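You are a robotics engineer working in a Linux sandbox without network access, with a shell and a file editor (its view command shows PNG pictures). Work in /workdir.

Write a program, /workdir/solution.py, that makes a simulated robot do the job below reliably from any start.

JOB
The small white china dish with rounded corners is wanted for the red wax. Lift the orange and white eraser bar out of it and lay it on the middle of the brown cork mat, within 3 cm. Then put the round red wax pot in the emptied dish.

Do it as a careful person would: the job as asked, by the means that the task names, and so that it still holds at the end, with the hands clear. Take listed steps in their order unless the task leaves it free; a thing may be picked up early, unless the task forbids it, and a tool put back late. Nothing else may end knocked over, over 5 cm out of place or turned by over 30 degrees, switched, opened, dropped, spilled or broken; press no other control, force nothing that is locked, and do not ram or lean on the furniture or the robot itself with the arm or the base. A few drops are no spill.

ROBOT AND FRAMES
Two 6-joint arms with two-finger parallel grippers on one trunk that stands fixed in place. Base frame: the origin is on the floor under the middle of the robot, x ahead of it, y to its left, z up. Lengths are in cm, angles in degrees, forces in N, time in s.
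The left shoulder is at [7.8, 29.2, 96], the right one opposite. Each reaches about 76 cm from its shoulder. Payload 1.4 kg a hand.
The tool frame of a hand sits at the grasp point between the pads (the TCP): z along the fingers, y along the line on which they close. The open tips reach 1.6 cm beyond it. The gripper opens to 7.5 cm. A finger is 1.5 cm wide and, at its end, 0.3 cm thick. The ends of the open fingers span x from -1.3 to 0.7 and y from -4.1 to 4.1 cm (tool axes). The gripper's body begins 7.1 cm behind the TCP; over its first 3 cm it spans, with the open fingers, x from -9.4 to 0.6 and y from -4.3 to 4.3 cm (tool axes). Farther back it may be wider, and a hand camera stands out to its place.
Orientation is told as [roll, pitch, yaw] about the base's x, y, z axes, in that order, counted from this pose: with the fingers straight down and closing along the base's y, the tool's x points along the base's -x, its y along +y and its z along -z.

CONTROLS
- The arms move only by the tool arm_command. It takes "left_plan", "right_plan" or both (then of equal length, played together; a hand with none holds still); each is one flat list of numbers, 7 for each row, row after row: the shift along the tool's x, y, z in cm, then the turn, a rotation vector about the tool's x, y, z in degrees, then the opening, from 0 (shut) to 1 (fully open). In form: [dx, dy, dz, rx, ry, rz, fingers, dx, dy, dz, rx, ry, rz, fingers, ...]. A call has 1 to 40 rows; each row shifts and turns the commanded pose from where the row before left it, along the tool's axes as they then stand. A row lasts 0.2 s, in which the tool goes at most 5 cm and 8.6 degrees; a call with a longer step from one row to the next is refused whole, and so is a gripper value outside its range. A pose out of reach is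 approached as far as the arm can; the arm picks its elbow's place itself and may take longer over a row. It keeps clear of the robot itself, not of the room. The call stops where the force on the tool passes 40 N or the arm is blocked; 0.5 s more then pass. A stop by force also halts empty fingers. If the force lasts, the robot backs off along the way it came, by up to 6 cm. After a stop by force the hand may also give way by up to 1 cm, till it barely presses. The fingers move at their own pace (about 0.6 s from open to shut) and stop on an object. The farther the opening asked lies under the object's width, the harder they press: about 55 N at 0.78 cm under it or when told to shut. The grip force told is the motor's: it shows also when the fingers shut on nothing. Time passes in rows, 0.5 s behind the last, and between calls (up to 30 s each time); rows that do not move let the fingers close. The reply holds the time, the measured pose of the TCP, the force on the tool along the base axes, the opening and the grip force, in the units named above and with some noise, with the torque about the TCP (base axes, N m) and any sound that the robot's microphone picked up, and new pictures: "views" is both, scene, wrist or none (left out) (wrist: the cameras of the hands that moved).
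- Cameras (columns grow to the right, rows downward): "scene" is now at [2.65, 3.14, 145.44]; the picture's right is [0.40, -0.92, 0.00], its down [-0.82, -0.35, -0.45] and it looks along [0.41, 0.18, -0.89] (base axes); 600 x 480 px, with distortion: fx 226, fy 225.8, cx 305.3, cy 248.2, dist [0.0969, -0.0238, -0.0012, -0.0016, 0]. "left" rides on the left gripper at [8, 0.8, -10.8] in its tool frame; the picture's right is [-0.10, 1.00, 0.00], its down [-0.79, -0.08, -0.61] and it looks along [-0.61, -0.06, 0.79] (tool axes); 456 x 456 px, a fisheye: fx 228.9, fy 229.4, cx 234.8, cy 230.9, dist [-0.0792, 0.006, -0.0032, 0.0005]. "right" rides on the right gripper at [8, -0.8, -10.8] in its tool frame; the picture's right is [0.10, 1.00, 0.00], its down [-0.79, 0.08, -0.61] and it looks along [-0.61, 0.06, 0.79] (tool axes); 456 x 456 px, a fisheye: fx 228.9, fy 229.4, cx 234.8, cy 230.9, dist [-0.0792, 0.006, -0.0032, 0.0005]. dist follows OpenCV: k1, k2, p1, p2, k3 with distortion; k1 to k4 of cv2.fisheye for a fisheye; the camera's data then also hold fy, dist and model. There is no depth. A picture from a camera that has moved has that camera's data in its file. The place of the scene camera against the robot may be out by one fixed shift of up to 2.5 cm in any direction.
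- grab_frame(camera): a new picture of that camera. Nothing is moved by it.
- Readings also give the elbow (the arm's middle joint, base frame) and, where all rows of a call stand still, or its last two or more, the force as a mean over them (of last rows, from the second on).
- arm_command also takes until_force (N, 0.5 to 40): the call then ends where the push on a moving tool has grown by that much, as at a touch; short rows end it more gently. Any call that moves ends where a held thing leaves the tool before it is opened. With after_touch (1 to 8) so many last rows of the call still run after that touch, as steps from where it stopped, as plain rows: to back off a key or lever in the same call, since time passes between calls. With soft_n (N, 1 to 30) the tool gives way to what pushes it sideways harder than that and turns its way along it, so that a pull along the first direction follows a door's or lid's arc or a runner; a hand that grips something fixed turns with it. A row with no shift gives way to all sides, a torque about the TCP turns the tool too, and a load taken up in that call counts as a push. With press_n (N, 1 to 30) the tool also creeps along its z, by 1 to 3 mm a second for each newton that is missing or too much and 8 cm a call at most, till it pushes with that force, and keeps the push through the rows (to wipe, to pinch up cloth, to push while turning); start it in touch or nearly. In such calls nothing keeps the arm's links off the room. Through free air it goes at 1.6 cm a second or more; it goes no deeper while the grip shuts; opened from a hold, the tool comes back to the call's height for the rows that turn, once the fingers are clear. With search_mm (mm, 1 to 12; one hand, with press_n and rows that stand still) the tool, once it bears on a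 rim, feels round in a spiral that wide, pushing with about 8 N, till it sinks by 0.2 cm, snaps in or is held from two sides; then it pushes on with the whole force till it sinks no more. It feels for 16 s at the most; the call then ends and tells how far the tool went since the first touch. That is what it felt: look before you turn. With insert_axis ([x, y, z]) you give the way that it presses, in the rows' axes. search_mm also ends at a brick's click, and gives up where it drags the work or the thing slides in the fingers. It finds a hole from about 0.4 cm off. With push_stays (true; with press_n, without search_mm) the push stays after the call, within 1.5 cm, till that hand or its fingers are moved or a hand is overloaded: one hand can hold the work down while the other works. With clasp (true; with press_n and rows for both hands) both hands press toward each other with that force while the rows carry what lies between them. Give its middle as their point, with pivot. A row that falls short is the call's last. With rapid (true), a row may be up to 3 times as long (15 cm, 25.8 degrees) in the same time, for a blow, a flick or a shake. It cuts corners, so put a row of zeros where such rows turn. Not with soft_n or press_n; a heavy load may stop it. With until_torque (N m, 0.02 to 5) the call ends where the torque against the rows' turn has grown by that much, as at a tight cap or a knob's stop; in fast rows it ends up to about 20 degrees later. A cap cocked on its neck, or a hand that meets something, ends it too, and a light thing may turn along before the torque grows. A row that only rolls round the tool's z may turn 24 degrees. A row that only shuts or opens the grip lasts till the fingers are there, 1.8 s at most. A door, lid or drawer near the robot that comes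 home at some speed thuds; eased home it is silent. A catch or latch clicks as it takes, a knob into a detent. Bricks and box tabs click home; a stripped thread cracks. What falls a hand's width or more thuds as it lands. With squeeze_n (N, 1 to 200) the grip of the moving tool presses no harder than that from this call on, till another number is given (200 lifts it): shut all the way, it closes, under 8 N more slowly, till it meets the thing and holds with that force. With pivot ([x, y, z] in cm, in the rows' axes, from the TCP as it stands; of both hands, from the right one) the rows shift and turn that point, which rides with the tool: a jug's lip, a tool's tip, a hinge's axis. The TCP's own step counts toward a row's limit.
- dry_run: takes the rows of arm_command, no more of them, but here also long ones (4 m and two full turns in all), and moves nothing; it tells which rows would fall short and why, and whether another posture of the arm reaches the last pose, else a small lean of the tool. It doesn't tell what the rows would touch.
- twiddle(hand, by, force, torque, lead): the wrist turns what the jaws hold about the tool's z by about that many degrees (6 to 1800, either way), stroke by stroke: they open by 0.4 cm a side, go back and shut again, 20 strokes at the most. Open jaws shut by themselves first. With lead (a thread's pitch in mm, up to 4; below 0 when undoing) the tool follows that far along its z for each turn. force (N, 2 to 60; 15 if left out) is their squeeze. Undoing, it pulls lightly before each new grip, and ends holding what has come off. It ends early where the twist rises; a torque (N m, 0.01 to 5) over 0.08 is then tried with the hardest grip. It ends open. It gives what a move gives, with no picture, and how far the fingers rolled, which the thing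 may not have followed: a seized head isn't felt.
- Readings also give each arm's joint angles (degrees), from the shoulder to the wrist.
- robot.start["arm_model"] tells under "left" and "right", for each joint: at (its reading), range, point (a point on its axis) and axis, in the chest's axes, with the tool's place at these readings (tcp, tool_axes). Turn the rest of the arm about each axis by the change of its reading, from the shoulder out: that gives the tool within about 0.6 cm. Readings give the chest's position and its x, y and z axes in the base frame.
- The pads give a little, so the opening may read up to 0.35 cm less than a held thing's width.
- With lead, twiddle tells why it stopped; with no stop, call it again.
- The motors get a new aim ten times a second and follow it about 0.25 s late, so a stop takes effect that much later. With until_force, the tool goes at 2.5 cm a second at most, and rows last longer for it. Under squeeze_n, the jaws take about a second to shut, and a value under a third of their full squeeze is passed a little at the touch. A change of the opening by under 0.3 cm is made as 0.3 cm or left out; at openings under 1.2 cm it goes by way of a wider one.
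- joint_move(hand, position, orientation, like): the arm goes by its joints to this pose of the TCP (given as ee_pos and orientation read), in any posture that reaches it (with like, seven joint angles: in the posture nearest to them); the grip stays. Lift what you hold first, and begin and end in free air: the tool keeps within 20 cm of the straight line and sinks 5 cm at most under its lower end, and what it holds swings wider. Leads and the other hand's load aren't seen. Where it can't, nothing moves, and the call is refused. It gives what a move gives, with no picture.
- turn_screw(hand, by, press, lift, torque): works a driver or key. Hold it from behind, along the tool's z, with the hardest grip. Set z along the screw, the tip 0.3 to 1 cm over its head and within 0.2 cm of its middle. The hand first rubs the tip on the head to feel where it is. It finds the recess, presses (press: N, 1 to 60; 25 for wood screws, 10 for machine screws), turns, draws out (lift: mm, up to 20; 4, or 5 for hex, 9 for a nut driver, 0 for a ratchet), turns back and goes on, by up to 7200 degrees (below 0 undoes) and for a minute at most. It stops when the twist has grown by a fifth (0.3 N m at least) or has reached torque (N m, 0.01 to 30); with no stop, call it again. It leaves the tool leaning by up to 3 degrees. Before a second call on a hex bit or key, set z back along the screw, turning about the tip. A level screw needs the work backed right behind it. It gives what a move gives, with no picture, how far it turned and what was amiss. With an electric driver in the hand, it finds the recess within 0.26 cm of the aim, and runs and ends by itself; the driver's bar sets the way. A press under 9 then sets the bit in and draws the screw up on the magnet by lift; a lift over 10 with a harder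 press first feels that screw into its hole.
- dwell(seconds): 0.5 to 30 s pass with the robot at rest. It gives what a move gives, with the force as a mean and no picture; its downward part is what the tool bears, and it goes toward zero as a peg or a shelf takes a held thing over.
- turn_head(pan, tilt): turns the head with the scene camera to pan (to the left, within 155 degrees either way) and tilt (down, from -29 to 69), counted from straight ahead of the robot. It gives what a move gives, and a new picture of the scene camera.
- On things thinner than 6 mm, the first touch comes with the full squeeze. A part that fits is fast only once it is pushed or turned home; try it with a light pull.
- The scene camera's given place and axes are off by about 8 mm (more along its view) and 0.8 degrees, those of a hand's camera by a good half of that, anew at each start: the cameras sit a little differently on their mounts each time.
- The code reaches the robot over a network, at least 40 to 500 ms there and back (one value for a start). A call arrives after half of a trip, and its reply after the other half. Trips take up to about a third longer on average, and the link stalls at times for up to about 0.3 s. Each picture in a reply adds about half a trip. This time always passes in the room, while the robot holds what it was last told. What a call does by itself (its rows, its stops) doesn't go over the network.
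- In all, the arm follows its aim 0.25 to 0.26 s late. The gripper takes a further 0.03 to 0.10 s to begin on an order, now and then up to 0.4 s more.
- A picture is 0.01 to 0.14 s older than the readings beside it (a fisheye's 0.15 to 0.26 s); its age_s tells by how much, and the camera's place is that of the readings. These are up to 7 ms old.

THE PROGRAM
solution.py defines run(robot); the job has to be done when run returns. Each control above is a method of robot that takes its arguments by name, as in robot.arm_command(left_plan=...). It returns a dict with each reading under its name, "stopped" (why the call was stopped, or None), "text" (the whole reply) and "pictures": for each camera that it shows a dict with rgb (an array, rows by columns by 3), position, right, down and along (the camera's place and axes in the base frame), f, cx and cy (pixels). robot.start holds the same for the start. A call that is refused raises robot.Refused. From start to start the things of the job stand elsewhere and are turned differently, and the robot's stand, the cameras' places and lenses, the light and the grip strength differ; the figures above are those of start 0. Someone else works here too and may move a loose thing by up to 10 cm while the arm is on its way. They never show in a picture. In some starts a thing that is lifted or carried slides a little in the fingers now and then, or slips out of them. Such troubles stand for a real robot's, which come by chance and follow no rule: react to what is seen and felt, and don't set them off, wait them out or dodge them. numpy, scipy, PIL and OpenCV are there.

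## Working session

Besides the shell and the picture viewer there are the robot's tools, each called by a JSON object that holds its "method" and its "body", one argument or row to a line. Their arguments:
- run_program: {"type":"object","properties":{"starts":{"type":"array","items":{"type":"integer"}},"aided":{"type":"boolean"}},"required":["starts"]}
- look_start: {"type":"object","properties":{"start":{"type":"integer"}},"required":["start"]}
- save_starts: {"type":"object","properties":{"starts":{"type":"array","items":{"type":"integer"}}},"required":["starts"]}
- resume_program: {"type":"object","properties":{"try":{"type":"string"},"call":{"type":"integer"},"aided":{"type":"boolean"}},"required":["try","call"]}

Start 0 reads:
time: 0.0
left_ee_pos: [36.79, 14.6, 93.74]
left_orientation: [0.2, -0.5, -0.1]
left_force: [-0.3, 0.4, -0.3]
left_torque: [0.04, -0.02, 0.0]
left_width: 7.5
left_gripper_force: 0.1
left_joint angles: [23.8, 24.9, 0.0, 83.7, 71.0, 90.4, 23.7]
left_elbow: [17.99, 24.7, 119.9]
right_ee_pos: [25.19, -10.46, 101.18]
right_orientation: [0.4, 0.1, 0.0]
right_force: [-0.5, -0.8, 0.1]
right_torque: [0.04, 0.01, 0.03]
right_width: 7.5
right_gripper_force: 0.1
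right_joint angles: [39.4, 7.6, 0.0, 89.2, 82.9, 89.6, 39.4]
right_elbow: [10.31, -26.48, 122.2]
chest position: [-0.0, -0.01, 95.98]
chest axes: [[1.0, 0.0, 0.0], [0.0, 1.0, 0.0], [0.0, 0.0, 1.0]]
head pan, tilt: [23.4, 63.2]
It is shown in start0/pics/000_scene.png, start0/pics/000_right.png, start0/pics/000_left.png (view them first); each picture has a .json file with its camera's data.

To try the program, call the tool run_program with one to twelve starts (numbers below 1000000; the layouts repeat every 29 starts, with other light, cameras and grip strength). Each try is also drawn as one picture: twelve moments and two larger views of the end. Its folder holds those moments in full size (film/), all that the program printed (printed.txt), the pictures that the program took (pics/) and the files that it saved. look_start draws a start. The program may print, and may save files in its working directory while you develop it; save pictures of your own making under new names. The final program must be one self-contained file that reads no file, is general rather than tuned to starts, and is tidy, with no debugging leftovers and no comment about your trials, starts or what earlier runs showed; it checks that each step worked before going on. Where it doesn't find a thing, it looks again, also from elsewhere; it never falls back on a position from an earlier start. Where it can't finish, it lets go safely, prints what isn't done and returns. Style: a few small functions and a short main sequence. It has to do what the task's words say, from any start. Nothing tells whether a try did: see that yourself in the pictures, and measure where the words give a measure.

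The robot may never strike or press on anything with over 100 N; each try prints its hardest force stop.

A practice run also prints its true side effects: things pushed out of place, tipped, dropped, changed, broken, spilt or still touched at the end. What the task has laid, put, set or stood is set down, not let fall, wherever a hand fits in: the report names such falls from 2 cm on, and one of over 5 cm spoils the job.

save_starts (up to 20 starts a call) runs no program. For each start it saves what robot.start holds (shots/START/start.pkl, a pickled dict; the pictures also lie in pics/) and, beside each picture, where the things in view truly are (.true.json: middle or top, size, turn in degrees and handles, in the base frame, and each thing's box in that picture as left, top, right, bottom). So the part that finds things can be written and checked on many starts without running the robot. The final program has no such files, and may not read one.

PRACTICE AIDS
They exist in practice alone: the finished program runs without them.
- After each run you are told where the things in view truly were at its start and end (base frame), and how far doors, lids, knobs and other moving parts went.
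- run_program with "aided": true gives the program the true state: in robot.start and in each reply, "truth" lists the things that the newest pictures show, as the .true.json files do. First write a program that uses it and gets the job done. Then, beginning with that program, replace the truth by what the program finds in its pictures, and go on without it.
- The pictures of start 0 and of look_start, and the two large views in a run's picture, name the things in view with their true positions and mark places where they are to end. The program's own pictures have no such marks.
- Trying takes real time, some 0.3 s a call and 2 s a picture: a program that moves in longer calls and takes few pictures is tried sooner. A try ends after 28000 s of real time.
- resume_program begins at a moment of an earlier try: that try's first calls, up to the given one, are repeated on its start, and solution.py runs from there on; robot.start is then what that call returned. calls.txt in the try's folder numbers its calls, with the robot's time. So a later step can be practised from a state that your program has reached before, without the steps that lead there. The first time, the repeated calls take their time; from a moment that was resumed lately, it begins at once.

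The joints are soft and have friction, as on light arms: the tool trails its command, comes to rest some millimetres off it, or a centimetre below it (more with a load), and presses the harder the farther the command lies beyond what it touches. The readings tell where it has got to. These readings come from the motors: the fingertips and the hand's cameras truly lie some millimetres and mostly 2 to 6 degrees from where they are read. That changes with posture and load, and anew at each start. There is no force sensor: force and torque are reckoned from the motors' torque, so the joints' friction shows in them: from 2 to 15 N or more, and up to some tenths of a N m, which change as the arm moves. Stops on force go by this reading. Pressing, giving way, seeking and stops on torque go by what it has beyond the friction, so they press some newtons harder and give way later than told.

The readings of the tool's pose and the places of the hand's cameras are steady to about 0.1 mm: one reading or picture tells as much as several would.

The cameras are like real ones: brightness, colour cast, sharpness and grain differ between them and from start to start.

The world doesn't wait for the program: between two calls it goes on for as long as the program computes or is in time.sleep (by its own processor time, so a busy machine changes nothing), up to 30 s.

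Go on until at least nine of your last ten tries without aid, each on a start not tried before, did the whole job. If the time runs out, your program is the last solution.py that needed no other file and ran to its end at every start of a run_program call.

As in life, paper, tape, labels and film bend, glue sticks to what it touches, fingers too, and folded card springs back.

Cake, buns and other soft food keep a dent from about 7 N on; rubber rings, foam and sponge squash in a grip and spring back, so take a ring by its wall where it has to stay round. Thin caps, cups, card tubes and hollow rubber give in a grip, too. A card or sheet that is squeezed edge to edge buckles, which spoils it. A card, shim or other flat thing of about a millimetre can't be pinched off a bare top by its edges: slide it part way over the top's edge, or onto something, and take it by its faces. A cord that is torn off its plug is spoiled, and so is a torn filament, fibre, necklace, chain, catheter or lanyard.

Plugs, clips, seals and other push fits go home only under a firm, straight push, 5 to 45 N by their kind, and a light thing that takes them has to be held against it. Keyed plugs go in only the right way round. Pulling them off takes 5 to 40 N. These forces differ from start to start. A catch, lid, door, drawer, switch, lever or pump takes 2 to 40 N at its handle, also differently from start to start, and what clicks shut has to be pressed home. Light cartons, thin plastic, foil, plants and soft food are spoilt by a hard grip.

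```bash
cd /workdir; ls -laR . | head -50; cat start0/pics/*.json; nproc; free -g; python3 -c "import cv2, numpy, scipy; print(cv2.__version__, numpy.__version__, scipy.__version__)"; pip list 2>/dev/null
```

```text
.:
total 16
drwxr-xr-x  4 agent agent 4096 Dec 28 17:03 .
drwxr-xr-x 22 root  root  4096 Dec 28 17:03 ..
drwxr-xr-x  2 agent agent 4096 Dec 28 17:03 pics
drwxr-xr-x  3 agent agent 4096 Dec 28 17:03 start0

./pics:
total 8
drwxr-xr-x 2 agent agent 4096 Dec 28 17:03 .
drwxr-xr-x 4 agent agent 4096 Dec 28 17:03 ..

./start0:
total 12
drwxr-xr-x 3 agent agent 4096 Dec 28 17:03 .
drwxr-xr-x 4 agent agent 4096 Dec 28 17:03 ..
drwxr-xr-x 2 agent agent 4096 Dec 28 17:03 pics

./start0/pics:
total 908
drwxr-xr-x 2 agent agent   4096 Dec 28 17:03 .
drwxr-xr-x 3 agent agent   4096 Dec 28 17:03 ..
-rw-r--r-- 1 agent agent    273 Jan  1  1970 000_left.json
-rw-r--r-- 1 agent agent 229524 Jan  1  1970 000_left.png
-rw-r--r-- 1 agent agent    271 Jan  1  1970 000_right.json
-rw-r--r-- 1 agent agent 254961 Jan  1  1970 000_right.png
-rw-r--r-- 1 agent agent    274 Jan  1  1970 000_scene.json
-rw-r--r-- 1 agent agent 417587 Jan  1  1970 000_scene.png
{"position": [28.72, 15.34, 104.42], "right": [0.1007, 0.9949, 0.0055], "down": [0.7819, -0.0826, 0.6179], "along": [0.6153, -0.0579, -0.7862], "f": 228.9, "cx": 234.8, "cy": 230.9, "fy": 229.4, "dist": [-0.0792, 0.006, -0.0032, 0.0005], "model": "fisheye", "age_s": 0.183}{"position": [17.24, -11.26, 112.04], "right": [-0.0975, 0.9952, 0.0087], "down": [0.788, 0.0719, 0.6116], "along": [0.608, 0.0665, -0.7912], "f": 228.9, "cx": 234.8, "cy": 230.9, "fy": 229.4, "dist": [-0.0792, 0.006, -0.0032, 0.0005], "model": "fisheye", "age_s": 0.207}{"position": [2.65, 3.14, 145.44], "right": [0.3976, -0.9176, 0.0], "down": [-0.8187, -0.3548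, -0.4515], "along": [0.4143, 0.1795, -0.8923], "f": 226.0, "cx": 305.3, "cy": 248.2, "fy": 225.8, "dist": [0.0969, -0.0238, -0.0012, -0.0016, 0], "model": "radial", "age_s": 0.049}2
               total        used        free      shared  buff/cache   available
Mem:               3           0           3           0           0           3
Swap:              0           0           0
4.12.0 2.3.5 1.16.1
```

View /workdir/start0/pics/000_scene.png

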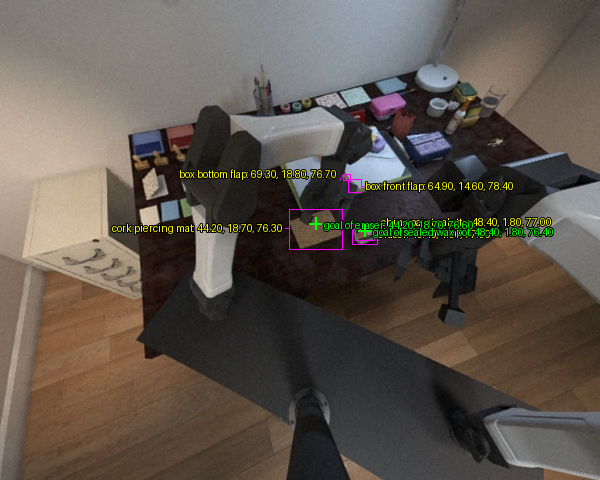

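View /workdir/start0/pics/000_right.png

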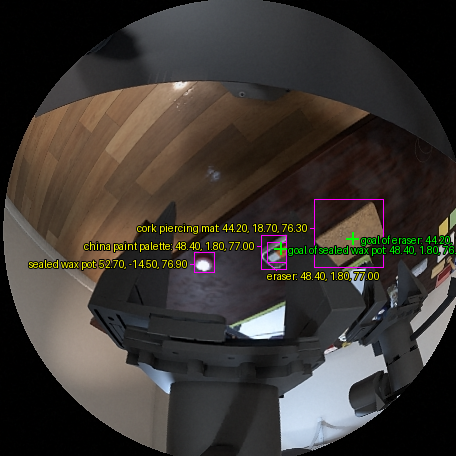

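View /workdir/start0/pics/000_left.png

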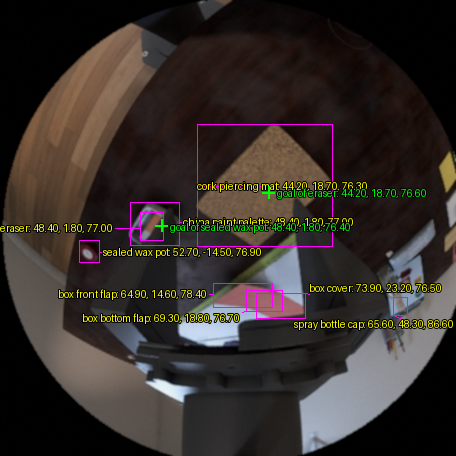

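{"method": "save_starts", "body": {
  "starts": [0,1,2,3,4,5,6,7,8,9,10,11,12,13,14,15,16,17,18,19]
}}

```text
shots/0: start.pkl, pics/000_scene.true.json, pics/000_right.true.json, pics/000_left.true.json
shots/1: start.pkl, pics/000_scene.true.json, pics/000_right.true.json, pics/000_left.true.json
shots/2: start.pkl, pics/000_scene.true.json, pics/000_right.true.json, pics/000_left.true.json
shots/3: start.pkl, pics/000_scene.true.json, pics/000_right.true.json, pics/000_left.true.json
shots/4: start.pkl, pics/000_scene.true.json, pics/000_right.true.json, pics/000_left.true.json
shots/5: start.pkl, pics/000_scene.true.json, pics/000_right.true.json, pics/000_left.true.json
shots/6: start.pkl, pics/000_scene.true.json, pics/000_right.true.json, pics/000_left.true.json
shots/7: start.pkl, pics/000_scene.true.json, pics/000_right.true.json, pics/000_left.true.json
shots/8: start.pkl, pics/000_scene.true.json, pics/000_right.true.json, pics/000_left.true.json
shots/9: start.pkl, pics/000_scene.true.json, pics/000_right.true.json, pics/000_left.true.json
shots/10: start.pkl, pics/000_scene.true.json, pics/000_right.true.json, pics/000_left.true.json
shots/11: start.pkl, pics/000_scene.true.json, pics/000_right.true.json, pics/000_left.true.json
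shots/12: start.pkl, pics/000_scene.true.json, pics/000_right.true.json, pics/000_left.true.json
shots/13: start.pkl, pics/000_scene.true.json, pics/000_right.true.json, pics/000_left.true.json
shots/14: start.pkl, pics/000_scene.true.json, pics/000_right.true.json, pics/000_left.true.json
shots/15: start.pkl, pics/000_scene.true.json, pics/000_right.true.json, pics/000_left.true.json
shots/16: start.pkl, pics/000_scene.true.json, pics/000_right.true.json, pics/000_left.true.json
shots/17: start.pkl, pics/000_scene.true.json, pics/000_right.true.json, pics/000_left.true.json
shots/18: start.pkl, pics/000_scene.true.json, pics/000_right.true.json, pics/000_left.true.json
shots/19: start.pkl, pics/000_scene.true.json, pics/000_right.true.json, pics/000_left.true.json
```

{"method": "look_start", "body": {
  "start": 1
}}

```text
time: 0.0
left_ee_pos: [29.82, 15.14, 100.04]
left_orientation: [0.3, -0.1, -0.1]
left_force: [0.3, -0.4, -0.3]
left_torque: [-0.02, -0.01, 0.03]
left_width: 7.51
left_gripper_force: 0.0
left_joint angles: [27.9, 10.5, 0.0, 88.5, 81.1, 90.3, 27.8]
left_elbow: [12.0, 26.8, 121.99]
right_ee_pos: [25.13, -10.69, 101.6]
right_orientation: [0.6, 0.0, 0.0]
right_force: [-0.2, -0.5, 0.2]
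right_torque: [0.0, -0.01, 0.02]
right_width: 7.51
right_gripper_force: 0.0
right_joint angles: [39.2, 7.1, 0.0, 88.8, 83.7, 89.5, 39.2]
right_elbow: [10.1, -26.73, 122.19]
chest position: [-0.02, -0.0, 96.0]
chest axes: [[1.0, 0.0, 0.0], [0.0, 1.0, 0.0], [0.0, 0.0, 1.0]]
head pan, tilt: [0.4, 53.1]
pictures: runs/002_start1/pics/000_scene.png, runs/002_start1/pics/000_right.png, runs/002_start1/pics/000_left.png
```

```bash
cd /workdir; ls -R shots/0 runs; cat shots/0/pics/*.true.json; python3 -c "
import pickle
d=pickle.load(open('shots/0/start.pkl','rb'))
for k,v in d.items():
    if k=='pictures':
        for c,p in v.items(): print(c,{a:(b.shape if a=='rgb' else b) for a,b in p.items()})
    else: print(k,':',repr(v))
"
```

```text
runs:
002_start1

runs/002_start1:
pics

runs/002_start1/pics:
000_left.json
000_left.png
000_right.json
000_right.png
000_scene.json
000_scene.png

shots/0:
pics
start.pkl

shots/0/pics:
000_left.json
000_left.png
000_left.true.json
000_right.json
000_right.png
000_right.true.json
000_scene.json
000_scene.png
000_scene.true.json
{"time_s": 0.0, "things": [{"name": "eraser", "centre": [48.4, 1.8, 77.0], "size": [6.2, 2.2, 1.2], "yaw": -45.0, "tilt": 0, "foot_top_z": [76.4, 77.6], "box": [140, 212, 163, 240]}, {"name": "cork piercing mat", "top": [44.2, 18.7, 76.6], "size": [14.0, 10.4], "yaw": -47.0}, {"name": "sealed wax pot", "centre": [52.7, -14.5, 76.9], "size": [4.3, 4.3, 1.8], "yaw": 28.0, "tilt": 0, "foot_top_z": [76.0, 77.7], "box": [79, 240, 99, 262]}, {"name": "paint palette", "top": [48.4, 1.8, 76.4], "size": [6.9, 5.4], "yaw": -45.0}, {"name": "cork piercing mat", "centre": [44.2, 18.7, 76.3], "size": [16.0, 12.0, 0.6], "yaw": -45.0, "tilt": 0, "foot_top_z": [76.0, 76.6], "box": [197, 124, 332, 246]}, {"name": "china paint palette",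 "centre": [48.4, 1.8, 77.0], "size": [7.5, 6.0, 2.0], "yaw": -45.0, "tilt": 0, "foot_top_z": [76.0, 78.0], "box": [130, 202, 179, 245]}, {"name": "box front flap", "centre": [64.9, 14.6, 78.4], "handles": [[62.0, 11.9, 79.7]], "moves": "turns", "axis": [-0.69, 0.73, 0.0], "pivot": [68.1, 17.6, 76.9], "now": 12.0, "shut_open": [90.0, 0.0], "box": [213, 283, 272, 307]}, {"name": "box bottom flap", "centre": [69.3, 18.8, 76.7], "handles": [[68.4, 17.9, 76.9]], "moves": "turns", "axis": [-0.69, 0.73, 0.0], "pivot": [70.6, 20.0, 76.5], "now": 6.7, "shut_open": [90.0, 0.0], "box": [246, 290, 282, 311]}, {"name": "box cover", "centre": [73.9, 23.2, 76.5], "size": [8.0, 9.2, 0.1], "yaw": -47.0, "tilt": 0, "foot_top_z": [76.5, 76.5], "box": [256, 293, 305, 318]}, {"name": "spray bottle cap", "centre": [65.6, 48.3, 86.6], "size": [2.0, 2.0, 2.4], "yaw": 105.0, "tilt": 0, "foot_top_z": [85.4, 87.8], "box": [393, 297, 407, 315]}]}{"time_s": 0.0, "things": [{"name": "eraser", "centre": [48.4, 1.8, 77.0], "size": [6.2, 2.2, 1.2], "yaw": -45.0, "tilt": 0, "foot_top_z": [76.4, 77.6], "box": [267, 242, 286, 262]}, {"name": "cork piercing mat", "top": [44.2, 18.7, 76.6], "size": [14.0, 10.4], "yaw": -47.0}, {"name": "sealed wax pot", "centre": [52.7, -14.5, 76.9], "size": [4.3, 4.3, 1.8], "yaw": 28.0, "tilt": 0, "foot_top_z": [76.0, 77.7], "box": [194, 252, 214, 272]}, {"name": "paint palette", "top": [48.4, 1.8, 76.4], "size": [6.9, 5.4], "yaw": -45.0}, {"name": "cork piercing mat", "centre": [44.2, 18.7, 76.3], "size": [16.0, 12.0, 0.6], "yaw": -45.0, "tilt": 0, "foot_top_z": [76.0, 76.6], "box": [314, 199, 383, 267]}, {"name": "china paint palette", "centre": [48.4, 1.8, 77.0], "size": [7.5, 6.0, 2.0], "yaw": -45.0, "tilt": 0, "foot_top_z": [76.0, 78.0], "box": [261, 235, 286, 269]},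 {"name": "box front flap", "centre": [64.9, 14.6, 78.4], "handles": [[62.0, 11.9, 79.7]], "moves": "turns", "axis": [-0.69, 0.73, 0.0], "pivot": [68.1, 17.6, 76.9], "now": 12.0, "shut_open": [90.0, 0.0]}, {"name": "box bottom flap", "centre": [69.3, 18.8, 76.7], "handles": [[68.4, 17.9, 76.9]], "moves": "turns", "axis": [-0.69, 0.73, 0.0], "pivot": [70.6, 20.0, 76.5], "now": 6.7, "shut_open": [90.0, 0.0]}, {"name": "box cover", "centre": [73.9, 23.2, 76.5], "size": [8.0, 9.2, 0.1], "yaw": -47.0, "tilt": 0, "foot_top_z": [76.5, 76.5]}, {"name": "spray bottle cap", "centre": [65.6, 48.3, 86.6], "size": [2.0, 2.0, 2.4], "yaw": 105.0, "tilt": 0, "foot_top_z": [85.4, 87.8]}]}{"time_s": 0.0, "things": [{"name": "eraser", "centre": [48.4, 1.8, 77.0], "size": [6.2, 2.2, 1.2], "yaw": -45.0, "tilt": 0, "foot_top_z": [76.4, 77.6], "box": [355, 229, 374, 240]}, {"name": "cork piercing mat", "top": [44.2, 18.7, 76.6], "size": [14.0, 10.4], "yaw": -47.0}, {"name": "sealed wax pot", "centre": [52.7, -14.5, 76.9], "size": [4.3, 4.3, 1.8], "yaw": 28.0, "tilt": 0, "foot_top_z": [76.0, 77.7]}, {"name": "paint palette", "top": [48.4, 1.8, 76.4], "size": [6.9, 5.4], "yaw": -45.0}, {"name": "cork piercing mat", "centre": [44.2, 18.7, 76.3], "size": [16.0, 12.0, 0.6], "yaw": -45.0, "tilt": 0, "foot_top_z": [76.0, 76.6], "box": [289, 209, 342, 249]}, {"name": "china paint palette", "centre": [48.4, 1.8, 77.0], "size": [7.5, 6.0, 2.0], "yaw": -45.0, "tilt": 0, "foot_top_z": [76.0, 78.0], "box": [352, 224, 377, 244]}, {"name": "box front flap", "centre": [64.9, 14.6, 78.4], "handles": [[62.0, 11.9, 79.7]], "moves": "turns", "axis": [-0.69, 0.73, 0.0], "pivot": [68.1, 17.6, 76.9], "now": 12.0, "shut_open": [90.0, 0.0], "box": [348, 179, 361, 192]}, {"name": "box bottom flap", "centre": [69.3, 18.8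, 76.7], "handles": [[68.4, 17.9, 76.9]], "moves": "turns", "axis": [-0.69, 0.73, 0.0], "pivot": [70.6, 20.0, 76.5], "now": 6.7, "shut_open": [90.0, 0.0], "box": [343, 174, 350, 180]}, {"name": "box cover", "centre": [73.9, 23.2, 76.5], "size": [8.0, 9.2, 0.1], "yaw": -47.0, "tilt": 0, "foot_top_z": [76.5, 76.5]}, {"name": "spray bottle cap", "centre": [65.6, 48.3, 86.6], "size": [2.0, 2.0, 2.4], "yaw": 105.0, "tilt": 0, "foot_top_z": [85.4, 87.8]}]}stopped : None
text : 'time: 0.0\nleft_ee_pos: [36.79, 14.6, 93.74]\nleft_orientation: [0.2, -0.5, -0.1]\nleft_force: [-0.3, 0.4, -0.3]\nleft_torque: [0.04, -0.02, 0.0]\nleft_width: 7.5\nleft_gripper_force: 0.1\nleft_joint angles: [23.8, 24.9, 0.0, 83.7, 71.0, 90.4, 23.7]\nleft_elbow: [17.99, 24.7, 119.9]\nright_ee_pos: [25.19, -10.46, 101.18]\nright_orientation: [0.4, 0.1, 0.0]\nright_force: [-0.5, -0.8, 0.1]\nright_torque: [0.04, 0.01, 0.03]\nright_width: 7.5\nright_gripper_force: 0.1\nright_joint angles: [39.4, 7.6, 0.0, 89.2, 82.9, 89.6, 39.4]\nright_elbow: [10.31, -26.48, 122.2]\nchest position: [-0.0, -0.01, 95.98]\nchest axes: [[1.0, 0.0, 0.0], [0.0, 1.0, 0.0], [0.0, 0.0, 1.0]]\nhead pan, tilt: [23.4, 63.2]'
time : 0.0
left_ee_pos : [36.79, 14.6, 93.74]
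left_orientation : [0.2, -0.5, -0.1]
left_force : [-0.3, 0.4, -0.3]
left_torque : [0.04, -0.02, 0.0]
left_width : 7.5
left_gripper_force : 0.1
left_joint angles : [23.8, 24.9, 0.0, 83.7, 71.0, 90.4, 23.7]
left_elbow : [17.99, 24.7, 119.9]
right_ee_pos : [25.19, -10.46, 101.18]
right_orientation : [0.4, 0.1, 0.0]
right_force : [-0.5, -0.8, 0.1]
right_torque : [0.04, 0.01, 0.03]
right_width : 7.5
right_gripper_force : 0.1
right_joint angles : [39.4, 7.6, 0.0, 89.2, 82.9, 89.6, 39.4]
right_elbow : [10.31, -26.48, 122.2]
chest position : [-0.0, -0.01, 95.98]
chest axes : [[1.0, 0.0, 0.0], [0.0, 1.0, 0.0], [0.0, 0.0, 1.0]]
head pan, tilt : [23.4, 63.2]
scene {'position': array([  2.65,   3.14, 145.44]), 'right': array([ 0.3976, -0.9176,  0.    ]), 'down': array([-0.8187, -0.3548, -0.4515]), 'along': array([ 0.4143,  0.1795, -0.8923]), 'f': 226.0, 'cx': 305.3, 'cy': 248.2, 'fy': 225.8, 'dist': array([ 0.0969, -0.0238, -0.0012, -0.0016,  0.    ]), 'model': 'radial', 'age_s': 0.049, 'rgb': (480, 600, 3)}
right {'position': array([ 17.24, -11.26, 112.04]), 'right': array([-0.0975,  0.9952,  0.0087]), 'down': array([0.788 , 0.0719, 0.6116]), 'along': array([ 0.608 ,  0.0665, -0.7912]), 'f': 228.9, 'cx': 234.8, 'cy': 230.9, 'fy': 229.4, 'dist': array([-0.0792,  0.006 , -0.0032,  0.0005]), 'model': 'fisheye', 'age_s': 0.207, 'rgb': (456, 456, 3)}
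left {'position': array([ 28.72,  15.34, 104.42]), 'right': array([0.1007, 0.9949, 0.0055]), 'down': array([ 0.7819, -0.0826,  0.6179]), 'along': array([ 0.6153, -0.0579, -0.7862]), 'f': 228.9, 'cx': 234.8, 'cy': 230.9, 'fy': 229.4, 'dist': array([-0.0792,  0.006 , -0.0032,  0.0005]), 'model': 'fisheye', 'age_s': 0.183, 'rgb': (456, 456, 3)}
arm_model : {'left': {'at': [23.84, 24.94, 0.0, 83.69, 71.04, 90.38, 23.69], 'range': [[-148.0, 173.0], [-88.0, 118.0], [0.0, 0.0], [2.0, 175.0], [-88.0, 88.0], [2.0, 178.0], [-118.0, 118.0]], 'point': [[6.0, 30.0, -4.09], [7.83, 29.19, 0.0], [7.83, 29.19, 0.0], [18.01, 24.69, 23.94], [41.0, 14.53, 21.8], [44.65, 12.92, 14.42], [41.07, 14.53, 10.87]], 'axis': [[0.0, 0.0, -1.0], [0.4041, 0.9147, 0.0], [0.0, 0.0, 0.0], [0.4041, 0.9147, 0.0], [0.4041, 0.9147, 0.0], [0.9147, -0.4041, 0.0058], [-0.008, -0.0037, 1.0]], 'slides': [False, False, False, False, False, False, False], 'tcp': [36.77, 14.59, -2.27], 'tool_axes': [[-1.0, 0.0026, -0.008], [0.0026, 1.0, 0.0037], [0.008, 0.0037, -1.0]]}, 'right': {'at': [39.43, 7.63, 0.0, 89.23, 82.91, 89.61, 39.39], 'range': [[-148.0, 173.0], [-88.0, 118.0], [0.0, 0.0], [2.0, 175.0], [-88.0, 88.0], [2.0, 178.0], [-118.0, 118.0]], 'point': [[6.0, -30.0, -4.09], [7.54, -28.73, 0.0], [7.54, -28.73, 0.0], [10.25, -26.5, 26.17], [29.59, -10.6, 29.19], [32.67, -8.07, 21.81], [29.61, -10.55, 18.26]], 'axis': [[0.0, 0.0, 1.0], [-0.6351, 0.7724, 0.0], [0.0, 0.0, 0.0], [-0.6351, 0.7724, 0.0], [-0.6351, 0.7724, 0.0], [-0.7724, -0.6351, -0.0039], [-0.0013, 0.0077, -1.0]], 'slides': [False, False, False, False, False, False, False], 'tcp': [25.2, -10.46, 5.17], 'tool_axes': [[-1.0, -0.0008, 0.0013], [-0.0007, 1.0, 0.0077], [-0.0013, 0.0077, -1.0]]}}
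```

{"method": "save_starts", "body": {
  "starts": [20,21,22,23,24,25,26,27,28]
}}

```text
shots/20: start.pkl, pics/000_scene.true.json, pics/000_right.true.json, pics/000_left.true.json
shots/21: start.pkl, pics/000_scene.true.json, pics/000_right.true.json, pics/000_left.true.json
shots/22: start.pkl, pics/000_scene.true.json, pics/000_right.true.json, pics/000_left.true.json
shots/23: start.pkl, pics/000_scene.true.json, pics/000_right.true.json, pics/000_left.true.json
shots/24: start.pkl, pics/000_scene.true.json, pics/000_right.true.json, pics/000_left.true.json
shots/25: start.pkl, pics/000_scene.true.json, pics/000_right.true.json, pics/000_left.true.json
shots/26: start.pkl, pics/000_scene.true.json, pics/000_right.true.json, pics/000_left.true.json
shots/27: start.pkl, pics/000_scene.true.json, pics/000_right.true.json, pics/000_left.true.json
shots/28: start.pkl, pics/000_scene.true.json, pics/000_right.true.json, pics/000_left.true.json
```

View /workdir/runs/002_start1/pics/000_scene.png

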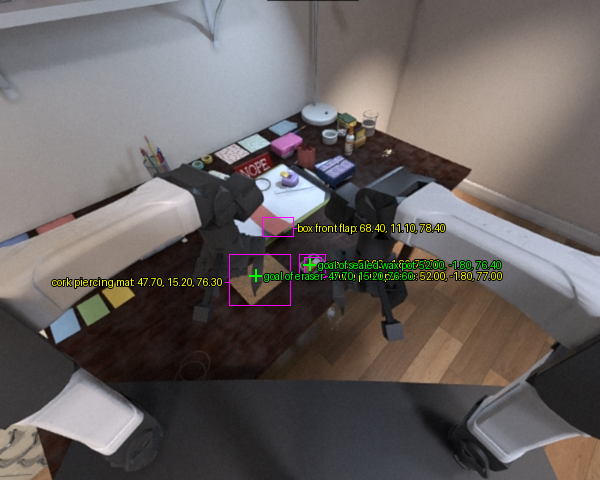

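```bash
cd /workdir; cat > tab.py <<'E'
import json,pickle,glob
for s in range(29):
    d=pickle.load(open(f'shots/{s}/start.pkl','rb'))
    T={}
    vis={}
    for c in ['scene','left','right']:
        for t in json.load(open(f'shots/{s}/pics/000_{c}.true.json'))['things']:
            if 'centre' in t:
                T[t['name']]=t
                if 'box' in t: vis.setdefault(t['name'],[]).append(c[0])
    print(s,'L',d['left_ee_pos'],'R',d['right_ee_pos'],'head',d['head pan, tilt'], d['pictures']['scene']['f'],d['pictures']['left']['f'], d['pictures']['scene']['rgb'].shape, d['pictures']['left']['rgb'].shape)
    for n in ['eraser','china paint palette','sealed wax pot','cork piercing mat']:
        t=T.get(n)
        print('    ',n,(t['centre'],t['size'],t['yaw'],t['foot_top_z'],vis.get(n)) if t else None)
    print('     others',[k for k in T if k not in ['eraser','china paint palette','sealed wax pot','cork piercing mat']])
E
python3 tab.py
```

```text
0 L [36.79, 14.6, 93.74] R [25.19, -10.46, 101.18] head [23.4, 63.2] 226.0 228.9 (480, 600, 3) (456, 456, 3)
     eraser ([48.4, 1.8, 77.0], [6.2, 2.2, 1.2], -45.0, [76.4, 77.6], ['s', 'l', 'r'])
     china paint palette ([48.4, 1.8, 77.0], [7.5, 6.0, 2.0], -45.0, [76.0, 78.0], ['s', 'l', 'r'])
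     sealed wax pot ([52.7, -14.5, 76.9], [4.3, 4.3, 1.8], 28.0, [76.0, 77.7], ['l', 'r'])
     cork piercing mat ([44.2, 18.7, 76.3], [16.0, 12.0, 0.6], -45.0, [76.0, 76.6], ['s', 'l', 'r'])
     others ['box front flap', 'box bottom flap', 'box cover', 'spray bottle cap']
1 L [29.82, 15.14, 100.04] R [25.13, -10.69, 101.6] head [0.4, 53.1] 257.8 228.9 (480, 600, 3) (456, 456, 3)
     eraser ([52.0, -1.8, 77.0], [6.2, 2.2, 1.2], -45.0, [76.4, 77.6], ['s', 'r'])
     china paint palette ([52.0, -1.8, 77.0], [7.5, 6.0, 2.0], -45.0, [76.0, 78.0], ['s', 'r'])
     sealed wax pot ([56.5, -12.8, 76.9], [4.3, 4.3, 1.8], -58.0, [76.0, 77.7], ['l', 'r'])
     cork piercing mat ([47.7, 15.2, 76.3], [16.0, 12.0, 0.6], -45.0, [76.0, 76.6], ['s', 'l', 'r'])
     others ['box front flap']
2 L [38.99, 20.62, 93.74] R [34.53, -19.03, 96.27] head [-8.4, 68.8] 251.8 228.9 (480, 600, 3) (456, 456, 3)
     eraser ([44.9, -1.8, 77.0], [6.2, 2.2, 1.2], -45.0, [76.4, 77.6], ['s', 'l', 'r'])
     china paint palette ([44.9, -1.8, 77.0], [7.5, 6.0, 2.0], -45.0, [76.0, 78.0], ['s', 'l', 'r'])
     sealed wax pot ([58.3, -15.8, 76.9], [4.3, 4.3, 1.8], -74.0, [76.0, 77.7], ['s', 'l', 'r'])
     cork piercing mat ([40.7, 15.2, 76.3], [16.0, 12.0, 0.6], -45.0, [76.0, 76.6], ['s', 'l', 'r'])
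     others ['box front flap', 'box bottom flap', 'paper scrap', 'spray bottle cap', 'spray button', 'box cover', 'small spray bottle', 'wet wipe pack', 'cutting mat', 'box top flap']
3 L [25.45, 10.14, 101.05] R [30.62, -13.07, 100.48] head [16.0, 51.9] 275.3 228.9 (480, 600, 3) (456, 456, 3)
     eraser ([48.4, 1.8, 77.0], [6.2, 2.2, 1.2], -45.0, [76.4, 77.6], ['s', 'l', 'r'])
     china paint palette ([48.4, 1.8, 77.0], [7.5, 6.0, 2.0], -45.0, [76.0, 78.0], ['s', 'l', 'r'])
     sealed wax pot ([66.8, -15.8, 76.9], [4.3, 4.3, 1.8], 51.0, [76.0, 77.7], ['s', 'r'])
     cork piercing mat ([44.2, 18.8, 76.3], [16.0, 12.0, 0.6], -45.0, [76.0, 76.6], ['s', 'l', 'r'])
     others []
4 L [36.62, 14.75, 93.71] R [31.05, -11.93, 98.87] head [25.9, 68.8] 254.9 228.9 (480, 600, 3) (456, 456, 3)
     eraser ([44.9, -1.7, 77.0], [6.2, 2.2, 1.2], -45.0, [76.4, 77.6], ['s', 'l', 'r'])
     china paint palette ([44.9, -1.7, 77.0], [7.5, 6.0, 2.0], -45.0, [76.0, 78.0], ['s', 'l', 'r'])
     sealed wax pot ([55.7, -5.1, 76.9], [4.3, 4.3, 1.8], -142.0, [76.0, 77.7], ['s', 'l', 'r'])
     cork piercing mat ([40.7, 15.2, 76.3], [16.0, 12.0, 0.6], -45.0, [76.0, 76.6], ['s', 'l', 'r'])
     others ['box front flap', 'box bottom flap', 'box cover', 'spray bottle cap', 'spray button', 'cutting mat', 'small spray bottle', 'desk pad', 'box top flap', 'wet wipe pack']
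5 L [36.84, 13.7, 93.67] R [33.05, -21.5, 98.27] head [-17.3, 49.7] 222.1 228.9 (480, 600, 3) (456, 456, 3)
     eraser ([52.0, -8.8, 77.0], [6.2, 2.2, 1.2], -45.0, [76.4, 77.6], ['s', 'l', 'r'])
     china paint palette ([52.0, -8.8, 77.0], [7.5, 6.0, 2.0], -45.0, [76.0, 78.0], ['s', 'l', 'r'])
     sealed wax pot ([52.0, -19.7, 76.9], [4.3, 4.3, 1.8], 103.0, [76.0, 77.7], ['s', 'l', 'r'])
     cork piercing mat ([47.7, 8.1, 76.3], [16.0, 12.0, 0.6], -45.0, [76.0, 76.6], ['s', 'l', 'r'])
     others ['box front flap', 'box bottom flap', 'gift card blank', 'spray bottle cap', 'small spray bottle', 'wet wipe pack', 'box cover']
6 L [31.59, 10.42, 93.69] R [32.26, -22.87, 96.35] head [-3.2, 54.7] 254.0 228.9 (480, 600, 3) (456, 456, 3)
     eraser ([48.4, -5.3, 77.0], [6.2, 2.2, 1.2], -45.0, [76.4, 77.6], ['s', 'r'])
     china paint palette ([48.4, -5.3, 77.0], [7.5, 6.0, 2.0], -45.0, [76.0, 78.0], ['s', 'l', 'r'])
     sealed wax pot ([55.5, -24.5, 76.9], [4.3, 4.3, 1.8], -146.0, [76.0, 77.7], ['s', 'l', 'r'])
     cork piercing mat ([44.2, 11.7, 76.3], [16.0, 12.0, 0.6], -45.0, [76.0, 76.6], ['s', 'l', 'r'])
     others ['box front flap', 'box bottom flap']
7 L [25.91, 8.72, 101.37] R [37.9, -19.23, 93.65] head [-6.7, 67.8] 229.8 228.9 (480, 600, 3) (456, 456, 3)
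     eraser ([52.0, -8.8, 77.0], [6.2, 2.2, 1.2], -45.0, [76.4, 77.6], ['s', 'r'])
     china paint palette ([52.0, -8.8, 77.0], [7.5, 6.0, 2.0], -45.0, [76.0, 78.0], ['s', 'l', 'r'])
     sealed wax pot ([60.7, -1.5, 76.9], [4.3, 4.3, 1.8], -125.0, [76.0, 77.7], ['s', 'l'])
     cork piercing mat ([47.7, 8.1, 76.3], [16.0, 12.0, 0.6], -45.0, [76.0, 76.6], ['s', 'l', 'r'])
     others ['box front flap']
8 L [31.22, 11.54, 97.18] R [25.76, -8.62, 100.92] head [2.0, 68.8] 216.2 228.9 (480, 600, 3) (456, 456, 3)
     eraser ([52.0, -1.7, 77.0], [6.2, 2.2, 1.2], -45.0, [76.4, 77.6], ['s', 'r'])
     china paint palette ([52.0, -1.7, 77.0], [7.5, 6.0, 2.0], -45.0, [76.0, 78.0], ['s', 'l', 'r'])
     sealed wax pot ([49.9, -9.0, 76.9], [4.3, 4.3, 1.8], -44.0, [76.0, 77.7], ['s', 'l', 'r'])
     cork piercing mat ([47.7, 15.2, 76.3], [16.0, 12.0, 0.6], -45.0, [76.0, 76.6], ['s', 'l', 'r'])
     others ['box front flap']
9 L [31.54, 9.82, 93.84] R [40.13, -25.33, 93.63] head [16.0, 66.9] 220.2 228.9 (480, 600, 3) (456, 456, 3)
     eraser ([52.0, -8.8, 77.0], [6.2, 2.2, 1.2], -45.0, [76.4, 77.6], ['s', 'r'])
     china paint palette ([52.0, -8.8, 77.0], [7.5, 6.0, 2.0], -45.0, [76.0, 78.0], ['s', 'l', 'r'])
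     sealed wax pot ([58.5, -17.0, 76.9], [4.3, 4.3, 1.8], -64.0, [76.0, 77.7], ['s', 'l', 'r'])
     cork piercing mat ([47.7, 8.1, 76.3], [16.0, 12.0, 0.6], -45.0, [76.0, 76.6], ['s', 'l', 'r'])
     others ['box front flap']
10 L [32.19, 9.41, 97.05] R [34.49, -19.22, 93.62] head [6.3, 59.1] 243.1 228.9 (480, 600, 3) (456, 456, 3)
     eraser ([48.4, -12.4, 77.0], [6.2, 2.2, 1.2], -45.0, [76.4, 77.6], ['s', 'l', 'r'])
     china paint palette ([48.4, -12.4, 77.0], [7.5, 6.0, 2.0], -45.0, [76.0, 78.0], ['s', 'l', 'r'])
     sealed wax pot ([58.8, -23.3, 76.9], [4.3, 4.3, 1.8], -103.0, [76.0, 77.7], ['l', 'r'])
     cork piercing mat ([44.2, 4.6, 76.3], [16.0, 12.0, 0.6], -45.0, [76.0, 76.6], ['s', 'l', 'r'])
     others ['box front flap', 'box bottom flap', 'spray bottle cap', 'gift card blank']
11 L [26.52, 6.76, 100.55] R [39.46, -31.98, 93.64] head [-14.0, 59.3] 283.0 228.9 (480, 600, 3) (456, 456, 3)
     eraser ([44.9, -8.8, 77.0], [6.2, 2.2, 1.2], -45.0, [76.4, 77.6], ['s', 'r'])
     china paint palette ([44.9, -8.8, 77.0], [7.5, 6.0, 2.0], -45.0, [76.0, 78.0], ['s', 'l', 'r'])
     sealed wax pot ([59.4, -26.7, 76.9], [4.3, 4.3, 1.8], 163.0, [76.0, 77.7], ['s', 'r'])
     cork piercing mat ([40.7, 8.1, 76.3], [16.0, 12.0, 0.6], -45.0, [76.0, 76.6], ['s', 'l', 'r'])
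     others ['box front flap']
12 L [31.3, 11.44, 98.27] R [28.7, -16.93, 101.99] head [20.3, 68.8] 247.4 228.9 (480, 600, 3) (456, 456, 3)
     eraser ([48.4, -5.3, 77.0], [6.2, 2.2, 1.2], -45.0, [76.4, 77.6], ['s', 'l', 'r'])
     china paint palette ([48.4, -5.3, 77.0], [7.5, 6.0, 2.0], -45.0, [76.0, 78.0], ['s', 'l', 'r'])
     sealed wax pot ([47.2, -14.6, 76.9], [4.3, 4.3, 1.8], -167.0, [76.0, 77.7], ['s', 'l', 'r'])
     cork piercing mat ([44.2, 11.7, 76.3], [16.0, 12.0, 0.6], -45.0, [76.0, 76.6], ['s', 'l', 'r'])
     others ['box front flap', 'box bottom flap']
13 L [25.86, 8.09, 98.65] R [37.87, -25.79, 93.65] head [10.7, 50.1] 242.5 228.9 (480, 600, 3) (456, 456, 3)
     eraser ([48.4, -5.3, 77.0], [6.2, 2.2, 1.2], -45.0, [76.4, 77.6], ['s', 'l', 'r'])
     china paint palette ([48.4, -5.3, 77.0], [7.5, 6.0, 2.0], -45.0, [76.0, 78.0], ['s', 'l', 'r'])
     sealed wax pot ([59.6, -22.6, 76.9], [4.3, 4.3, 1.8], -86.0, [76.0, 77.7], ['s', 'r'])
     cork piercing mat ([44.2, 11.7, 76.3], [16.0, 12.0, 0.6], -45.0, [76.0, 76.6], ['s', 'l', 'r'])
     others ['box front flap']
14 L [32.42, 8.84, 93.74] R [34.72, -18.72, 93.66] head [21.0, 64.8] 225.3 228.9 (480, 600, 3) (456, 456, 3)
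     eraser ([48.4, -5.3, 77.0], [6.2, 2.2, 1.2], -45.0, [76.4, 77.6], ['s', 'r'])
     china paint palette ([48.4, -5.3, 77.0], [7.5, 6.0, 2.0], -45.0, [76.0, 78.0], ['s', 'l', 'r'])
     sealed wax pot ([46.5, -13.6, 76.9], [4.3, 4.3, 1.8], -140.0, [76.0, 77.7], ['s', 'l', 'r'])
     cork piercing mat ([44.2, 11.7, 76.3], [16.0, 12.0, 0.6], -45.0, [76.0, 76.6], ['s', 'l', 'r'])
     others ['box front flap', 'box bottom flap']
15 L [36.71, 13.42, 93.68] R [36.01, -16.16, 93.7] head [16.0, 48.1] 255.9 228.9 (480, 600, 3) (456, 456, 3)
     eraser ([48.4, -5.3, 77.0], [6.2, 2.2, 1.2], -45.0, [76.4, 77.6], ['s', 'l', 'r'])
     china paint palette ([48.4, -5.3, 77.0], [7.5, 6.0, 2.0], -45.0, [76.0, 78.0], ['s', 'l', 'r'])
     sealed wax pot ([56.1, -2.1, 76.9], [4.3, 4.3, 1.8], -43.0, [76.0, 77.7], ['s'])
     cork piercing mat ([44.2, 11.7, 76.3], [16.0, 12.0, 0.6], -45.0, [76.0, 76.6], ['s', 'l', 'r'])
     others ['box front flap', 'box bottom flap', 'spray bottle cap', 'box cover', 'small spray bottle', 'wet wipe pack', 'gift card blank', 'cutting mat']
16 L [31.79, 9.89, 97.39] R [39.83, -21.32, 93.5] head [19.4, 65.7] 224.1 228.9 (480, 600, 3) (456, 456, 3)
     eraser ([44.9, -8.8, 77.0], [6.2, 2.2, 1.2], -45.0, [76.4, 77.6], ['s', 'l', 'r'])
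     china paint palette ([44.9, -8.8, 77.0], [7.5, 6.0, 2.0], -45.0, [76.0, 78.0], ['s', 'l', 'r'])
     sealed wax pot ([56.9, -6.0, 76.9], [4.3, 4.3, 1.8], -117.0, [76.0, 77.7], ['s'])
     cork piercing mat ([40.7, 8.1, 76.3], [16.0, 12.0, 0.6], -45.0, [76.0, 76.6], ['s', 'l', 'r'])
     others ['box front flap', 'box bottom flap', 'spray bottle cap', 'spray button', 'box cover', 'small spray bottle']
17 L [35.44, 17.18, 93.69] R [26.22, -7.24, 99.98] head [2.3, 60.7] 286.2 228.9 (480, 600, 3) (456, 456, 3)
     eraser ([44.9, -1.7, 77.0], [6.2, 2.2, 1.2], -45.0, [76.4, 77.6], ['s', 'l', 'r'])
     china paint palette ([44.9, -1.7, 77.0], [7.5, 6.0, 2.0], -45.0, [76.0, 78.0], ['s', 'l', 'r'])
     sealed wax pot ([55.6, -1.3, 76.9], [4.3, 4.3, 1.8], 72.0, [76.0, 77.7], ['s', 'r'])
     cork piercing mat ([40.7, 15.2, 76.3], [16.0, 12.0, 0.6], -45.0, [76.0, 76.6], ['s', 'l', 'r'])
     others ['box front flap', 'box bottom flap', 'paper scrap', 'spray bottle cap', 'spray button', 'box cover', 'small spray bottle', 'wet wipe pack', 'cutting mat', 'box top flap']
18 L [34.79, 18.43, 93.64] R [30.86, -12.41, 99.05] head [22.8, 68.8] 241.4 228.9 (480, 600, 3) (456, 456, 3)
     eraser ([52.0, -1.7, 77.0], [6.2, 2.2, 1.2], -45.0, [76.4, 77.6], ['s', 'l', 'r'])
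     china paint palette ([52.0, -1.7, 77.0], [7.5, 6.0, 2.0], -45.0, [76.0, 78.0], ['s', 'l', 'r'])
     sealed wax pot ([60.0, -5.1, 76.9], [4.3, 4.3, 1.8], -167.0, [76.0, 77.7], ['s', 'r'])
     cork piercing mat ([47.7, 15.2, 76.3], [16.0, 12.0, 0.6], -45.0, [76.0, 76.6], ['s', 'l', 'r'])
     others ['box front flap', 'box bottom flap', 'gift card blank']
19 L [31.04, 12.53, 95.99] R [28.55, -17.31, 99.32] head [-18.6, 51.5] 255.2 228.9 (480, 600, 3) (456, 456, 3)
     eraser ([52.0, -8.8, 77.0], [6.2, 2.2, 1.2], -45.0, [76.4, 77.6], ['s', 'l', 'r'])
     china paint palette ([52.0, -8.8, 77.0], [7.5, 6.0, 2.0], -45.0, [76.0, 78.0], ['s', 'l', 'r'])
     sealed wax pot ([61.8, -18.5, 76.9], [4.3, 4.3, 1.8], -165.0, [76.0, 77.7], ['s', 'r'])
     cork piercing mat ([47.7, 8.1, 76.3], [16.0, 12.0, 0.6], -45.0, [76.0, 76.6], ['s', 'l', 'r'])
     others ['box front flap', 'gift card blank']
20 L [36.97, 14.06, 93.74] R [31.93, -23.17, 101.55] head [-7.2, 50.2] 240.7 228.9 (480, 600, 3) (456, 456, 3)
     eraser ([48.4, -5.3, 77.0], [6.2, 2.2, 1.2], -45.0, [76.4, 77.6], ['s', 'l', 'r'])
     china paint palette ([48.4, -5.3, 77.0], [7.5, 6.0, 2.0], -45.0, [76.0, 78.0], ['s', 'l', 'r'])
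     sealed wax pot ([57.1, -25.2, 76.9], [4.3, 4.3, 1.8], 127.0, [76.0, 77.7], ['s', 'l', 'r'])
     cork piercing mat ([44.2, 11.7, 76.3], [16.0, 12.0, 0.6], -45.0, [76.0, 76.6], ['s', 'l', 'r'])
     others ['box front flap', 'box bottom flap', 'spray bottle cap', 'box cover', 'small spray bottle', 'wet wipe pack', 'gift card blank', 'cutting mat']
21 L [31.32, 11.03, 98.95] R [34.1, -20.01, 97.95] head [-11.5, 48.1] 228.3 228.9 (480, 600, 3) (456, 456, 3)
     eraser ([48.4, -5.3, 77.0], [6.2, 2.2, 1.2], -45.0, [76.4, 77.6], ['s', 'l', 'r'])
     china paint palette ([48.4, -5.3, 77.0], [7.5, 6.0, 2.0], -45.0, [76.0, 78.0], ['s', 'l', 'r'])
     sealed wax pot ([51.8, -22.5, 76.9], [4.3, 4.3, 1.8], -65.0, [76.0, 77.7], ['s', 'l', 'r'])
     cork piercing mat ([44.2, 11.7, 76.3], [16.0, 12.0, 0.6], -45.0, [76.0, 76.6], ['s', 'l', 'r'])
     others ['box front flap', 'box bottom flap']
22 L [36.99, 13.29, 93.67] R [34.03, -19.82, 95.67] head [13.2, 59.2] 289.1 228.9 (480, 600, 3) (456, 456, 3)
     eraser ([41.4, -5.3, 77.0], [6.2, 2.2, 1.2], -45.0, [76.4, 77.6], ['s', 'l', 'r'])
     china paint palette ([41.4, -5.3, 77.0], [7.5, 6.0, 2.0], -45.0, [76.0, 78.0], ['s', 'l', 'r'])
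     sealed wax pot ([49.4, -10.5, 76.9], [4.3, 4.3, 1.8], -115.0, [76.0, 77.7], ['s', 'l', 'r'])
     cork piercing mat ([37.1, 11.7, 76.3], [16.0, 12.0, 0.6], -45.0, [76.0, 76.6], ['s', 'l', 'r'])
     others ['box front flap', 'box bottom flap', 'box cover', 'spray bottle cap', 'paper scrap', 'spray button', 'small spray bottle', 'cutting mat', 'desk pad', 'box top flap']
23 L [30.52, 13.64, 95.7] R [30.32, -13.81, 100.55] head [0.2, 68.6] 250.2 228.9 (480, 600, 3) (456, 456, 3)
     eraser ([52.0, -1.7, 77.0], [6.2, 2.2, 1.2], -45.0, [76.4, 77.6], ['s', 'r'])
     china paint palette ([52.0, -1.7, 77.0], [7.5, 6.0, 2.0], -45.0, [76.0, 78.0], ['s', 'l', 'r'])
     sealed wax pot ([51.3, -15.0, 76.9], [4.3, 4.3, 1.8], -23.0, [76.0, 77.7], ['s', 'l', 'r'])
     cork piercing mat ([47.7, 15.2, 76.3], [16.0, 12.0, 0.6], -45.0, [76.0, 76.6], ['s', 'l', 'r'])
     others ['box front flap']
24 L [26.02, 8.46, 100.48] R [27.82, -18.46, 101.87] head [17.2, 53.2] 216.8 228.9 (480, 600, 3) (456, 456, 3)
     eraser ([44.9, -8.8, 77.0], [6.2, 2.2, 1.2], -45.0, [76.4, 77.6], ['s', 'r'])
     china paint palette ([44.9, -8.8, 77.0], [7.5, 6.0, 2.0], -45.0, [76.0, 78.0], ['s', 'l', 'r'])
     sealed wax pot ([57.7, -12.9, 76.9], [4.3, 4.3, 1.8], -166.0, [76.0, 77.7], ['s', 'r'])
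     cork piercing mat ([40.7, 8.1, 76.3], [16.0, 12.0, 0.6], -45.0, [76.0, 76.6], ['s', 'l', 'r'])
     others ['box front flap']
25 L [31.82, 10.44, 93.7] R [35.26, -17.55, 96.08] head [16.1, 63.5] 220.8 228.9 (480, 600, 3) (456, 456, 3)
     eraser ([44.9, -8.8, 77.0], [6.2, 2.2, 1.2], -45.0, [76.4, 77.6], ['s', 'l', 'r'])
     china paint palette ([44.9, -8.8, 77.0], [7.5, 6.0, 2.0], -45.0, [76.0, 78.0], ['s', 'l', 'r'])
     sealed wax pot ([61.7, -12.4, 76.9], [4.3, 4.3, 1.8], 115.0, [76.0, 77.7], ['s', 'r'])
     cork piercing mat ([40.7, 8.1, 76.3], [16.0, 12.0, 0.6], -45.0, [76.0, 76.6], ['s', 'l', 'r'])
     others ['box front flap', 'box bottom flap', 'spray bottle cap', 'box cover', 'small spray bottle', 'gift card blank', 'wet wipe pack']
26 L [35.67, 16.84, 93.71] R [35.45, -17.28, 93.7] head [-1.0, 60.5] 220.4 228.9 (480, 600, 3) (456, 456, 3)
     eraser ([44.9, -1.8, 77.0], [6.2, 2.2, 1.2], -45.0, [76.4, 77.6], ['s', 'l', 'r'])
     china paint palette ([44.9, -1.8, 77.0], [7.5, 6.0, 2.0], -45.0, [76.0, 78.0], ['s', 'l', 'r'])
     sealed wax pot ([44.4, -16.3, 76.9], [4.3, 4.3, 1.8], -44.0, [76.0, 77.7], ['s', 'l', 'r'])
     cork piercing mat ([40.7, 15.2, 76.3], [16.0, 12.0, 0.6], -45.0, [76.0, 76.6], ['s', 'l', 'r'])
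     others ['box front flap', 'box bottom flap', 'box cover', 'spray bottle cap', 'spray button', 'small spray bottle', 'cutting mat', 'wet wipe pack', 'desk pad', 'box top flap']
27 L [36.12, 16.02, 93.74] R [34.47, -19.11, 96.29] head [-12.9, 59.4] 262.7 228.9 (480, 600, 3) (456, 456, 3)
     eraser ([48.4, -5.3, 77.0], [6.2, 2.2, 1.2], -45.0, [76.4, 77.6], ['s', 'l', 'r'])
     china paint palette ([48.4, -5.3, 77.0], [7.5, 6.0, 2.0], -45.0, [76.0, 78.0], ['s', 'l', 'r'])
     sealed wax pot ([53.3, -11.7, 76.9], [4.3, 4.3, 1.8], -122.0, [76.0, 77.7], ['s', 'l', 'r'])
     cork piercing mat ([44.2, 11.7, 76.3], [16.0, 12.0, 0.6], -45.0, [76.0, 76.6], ['s', 'l', 'r'])
     others ['box front flap', 'box bottom flap', 'paper scrap', 'spray bottle cap', 'small spray bottle', 'gift card blank', 'box cover', 'wet wipe pack']
28 L [31.89, 9.28, 93.61] R [35.16, -17.73, 93.67] head [14.2, 61.0] 246.6 228.9 (480, 600, 3) (456, 456, 3)
     eraser ([48.4, -5.3, 77.0], [6.2, 2.2, 1.2], -45.0, [76.4, 77.6], ['s', 'r'])
     china paint palette ([48.4, -5.3, 77.0], [7.5, 6.0, 2.0], -45.0, [76.0, 78.0], ['s', 'l', 'r'])
     sealed wax pot ([53.2, -20.4, 76.9], [4.3, 4.3, 1.8], -2.0, [76.0, 77.7], ['s', 'l', 'r'])
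     cork piercing mat ([44.2, 11.7, 76.3], [16.0, 12.0, 0.6], -45.0, [76.0, 76.6], ['s', 'l', 'r'])
     others ['box front flap', 'box bottom flap']
```

```bash
cd /workdir; mkdir -p v; cat > mont.py <<'E'
import sys,cv2,numpy as np
def mont(files,cols,out,scale=1,labels=None):
    ims=[cv2.imread(f) if isinstance(f,str) else f for f in files]
    h=max(i.shape[0] for i in ims);w=max(i.shape[1] for i in ims)
    rows=(len(ims)+cols-1)//cols
    M=np.zeros((rows*h,cols*w,3),np.uint8)
    for k,i in enumerate(ims):
        i=i.copy()
        if labels: cv2.putText(i,str(labels[k]),(3,16),0,0.5,(0,255,255),1)
        M[k//cols*h:k//cols*h+i.shape[0],k%cols*w:k%cols*w+i.shape[1]]=i
    if scale!=1: M=cv2.resize(M,None,fx=scale,fy=scale,interpolation=cv2.INTER_CUBIC if scale>1 else cv2.INTER_AREA)
    cv2.imwrite(out,M)
E
python3 -c "
from mont import *
mont([f'shots/{s}/pics/000_scene.png' for s in range(12)],4,'v/m1.png',0.8,list(range(12)))
mont([f'shots/{s}/pics/000_{c}.png' for s in range(6) for c in ['left','right']],4,'v/m2.png',1,[f'{s}{c}' for s in range(6) for c in 'LR'])
"
```

```text
(no output)
```

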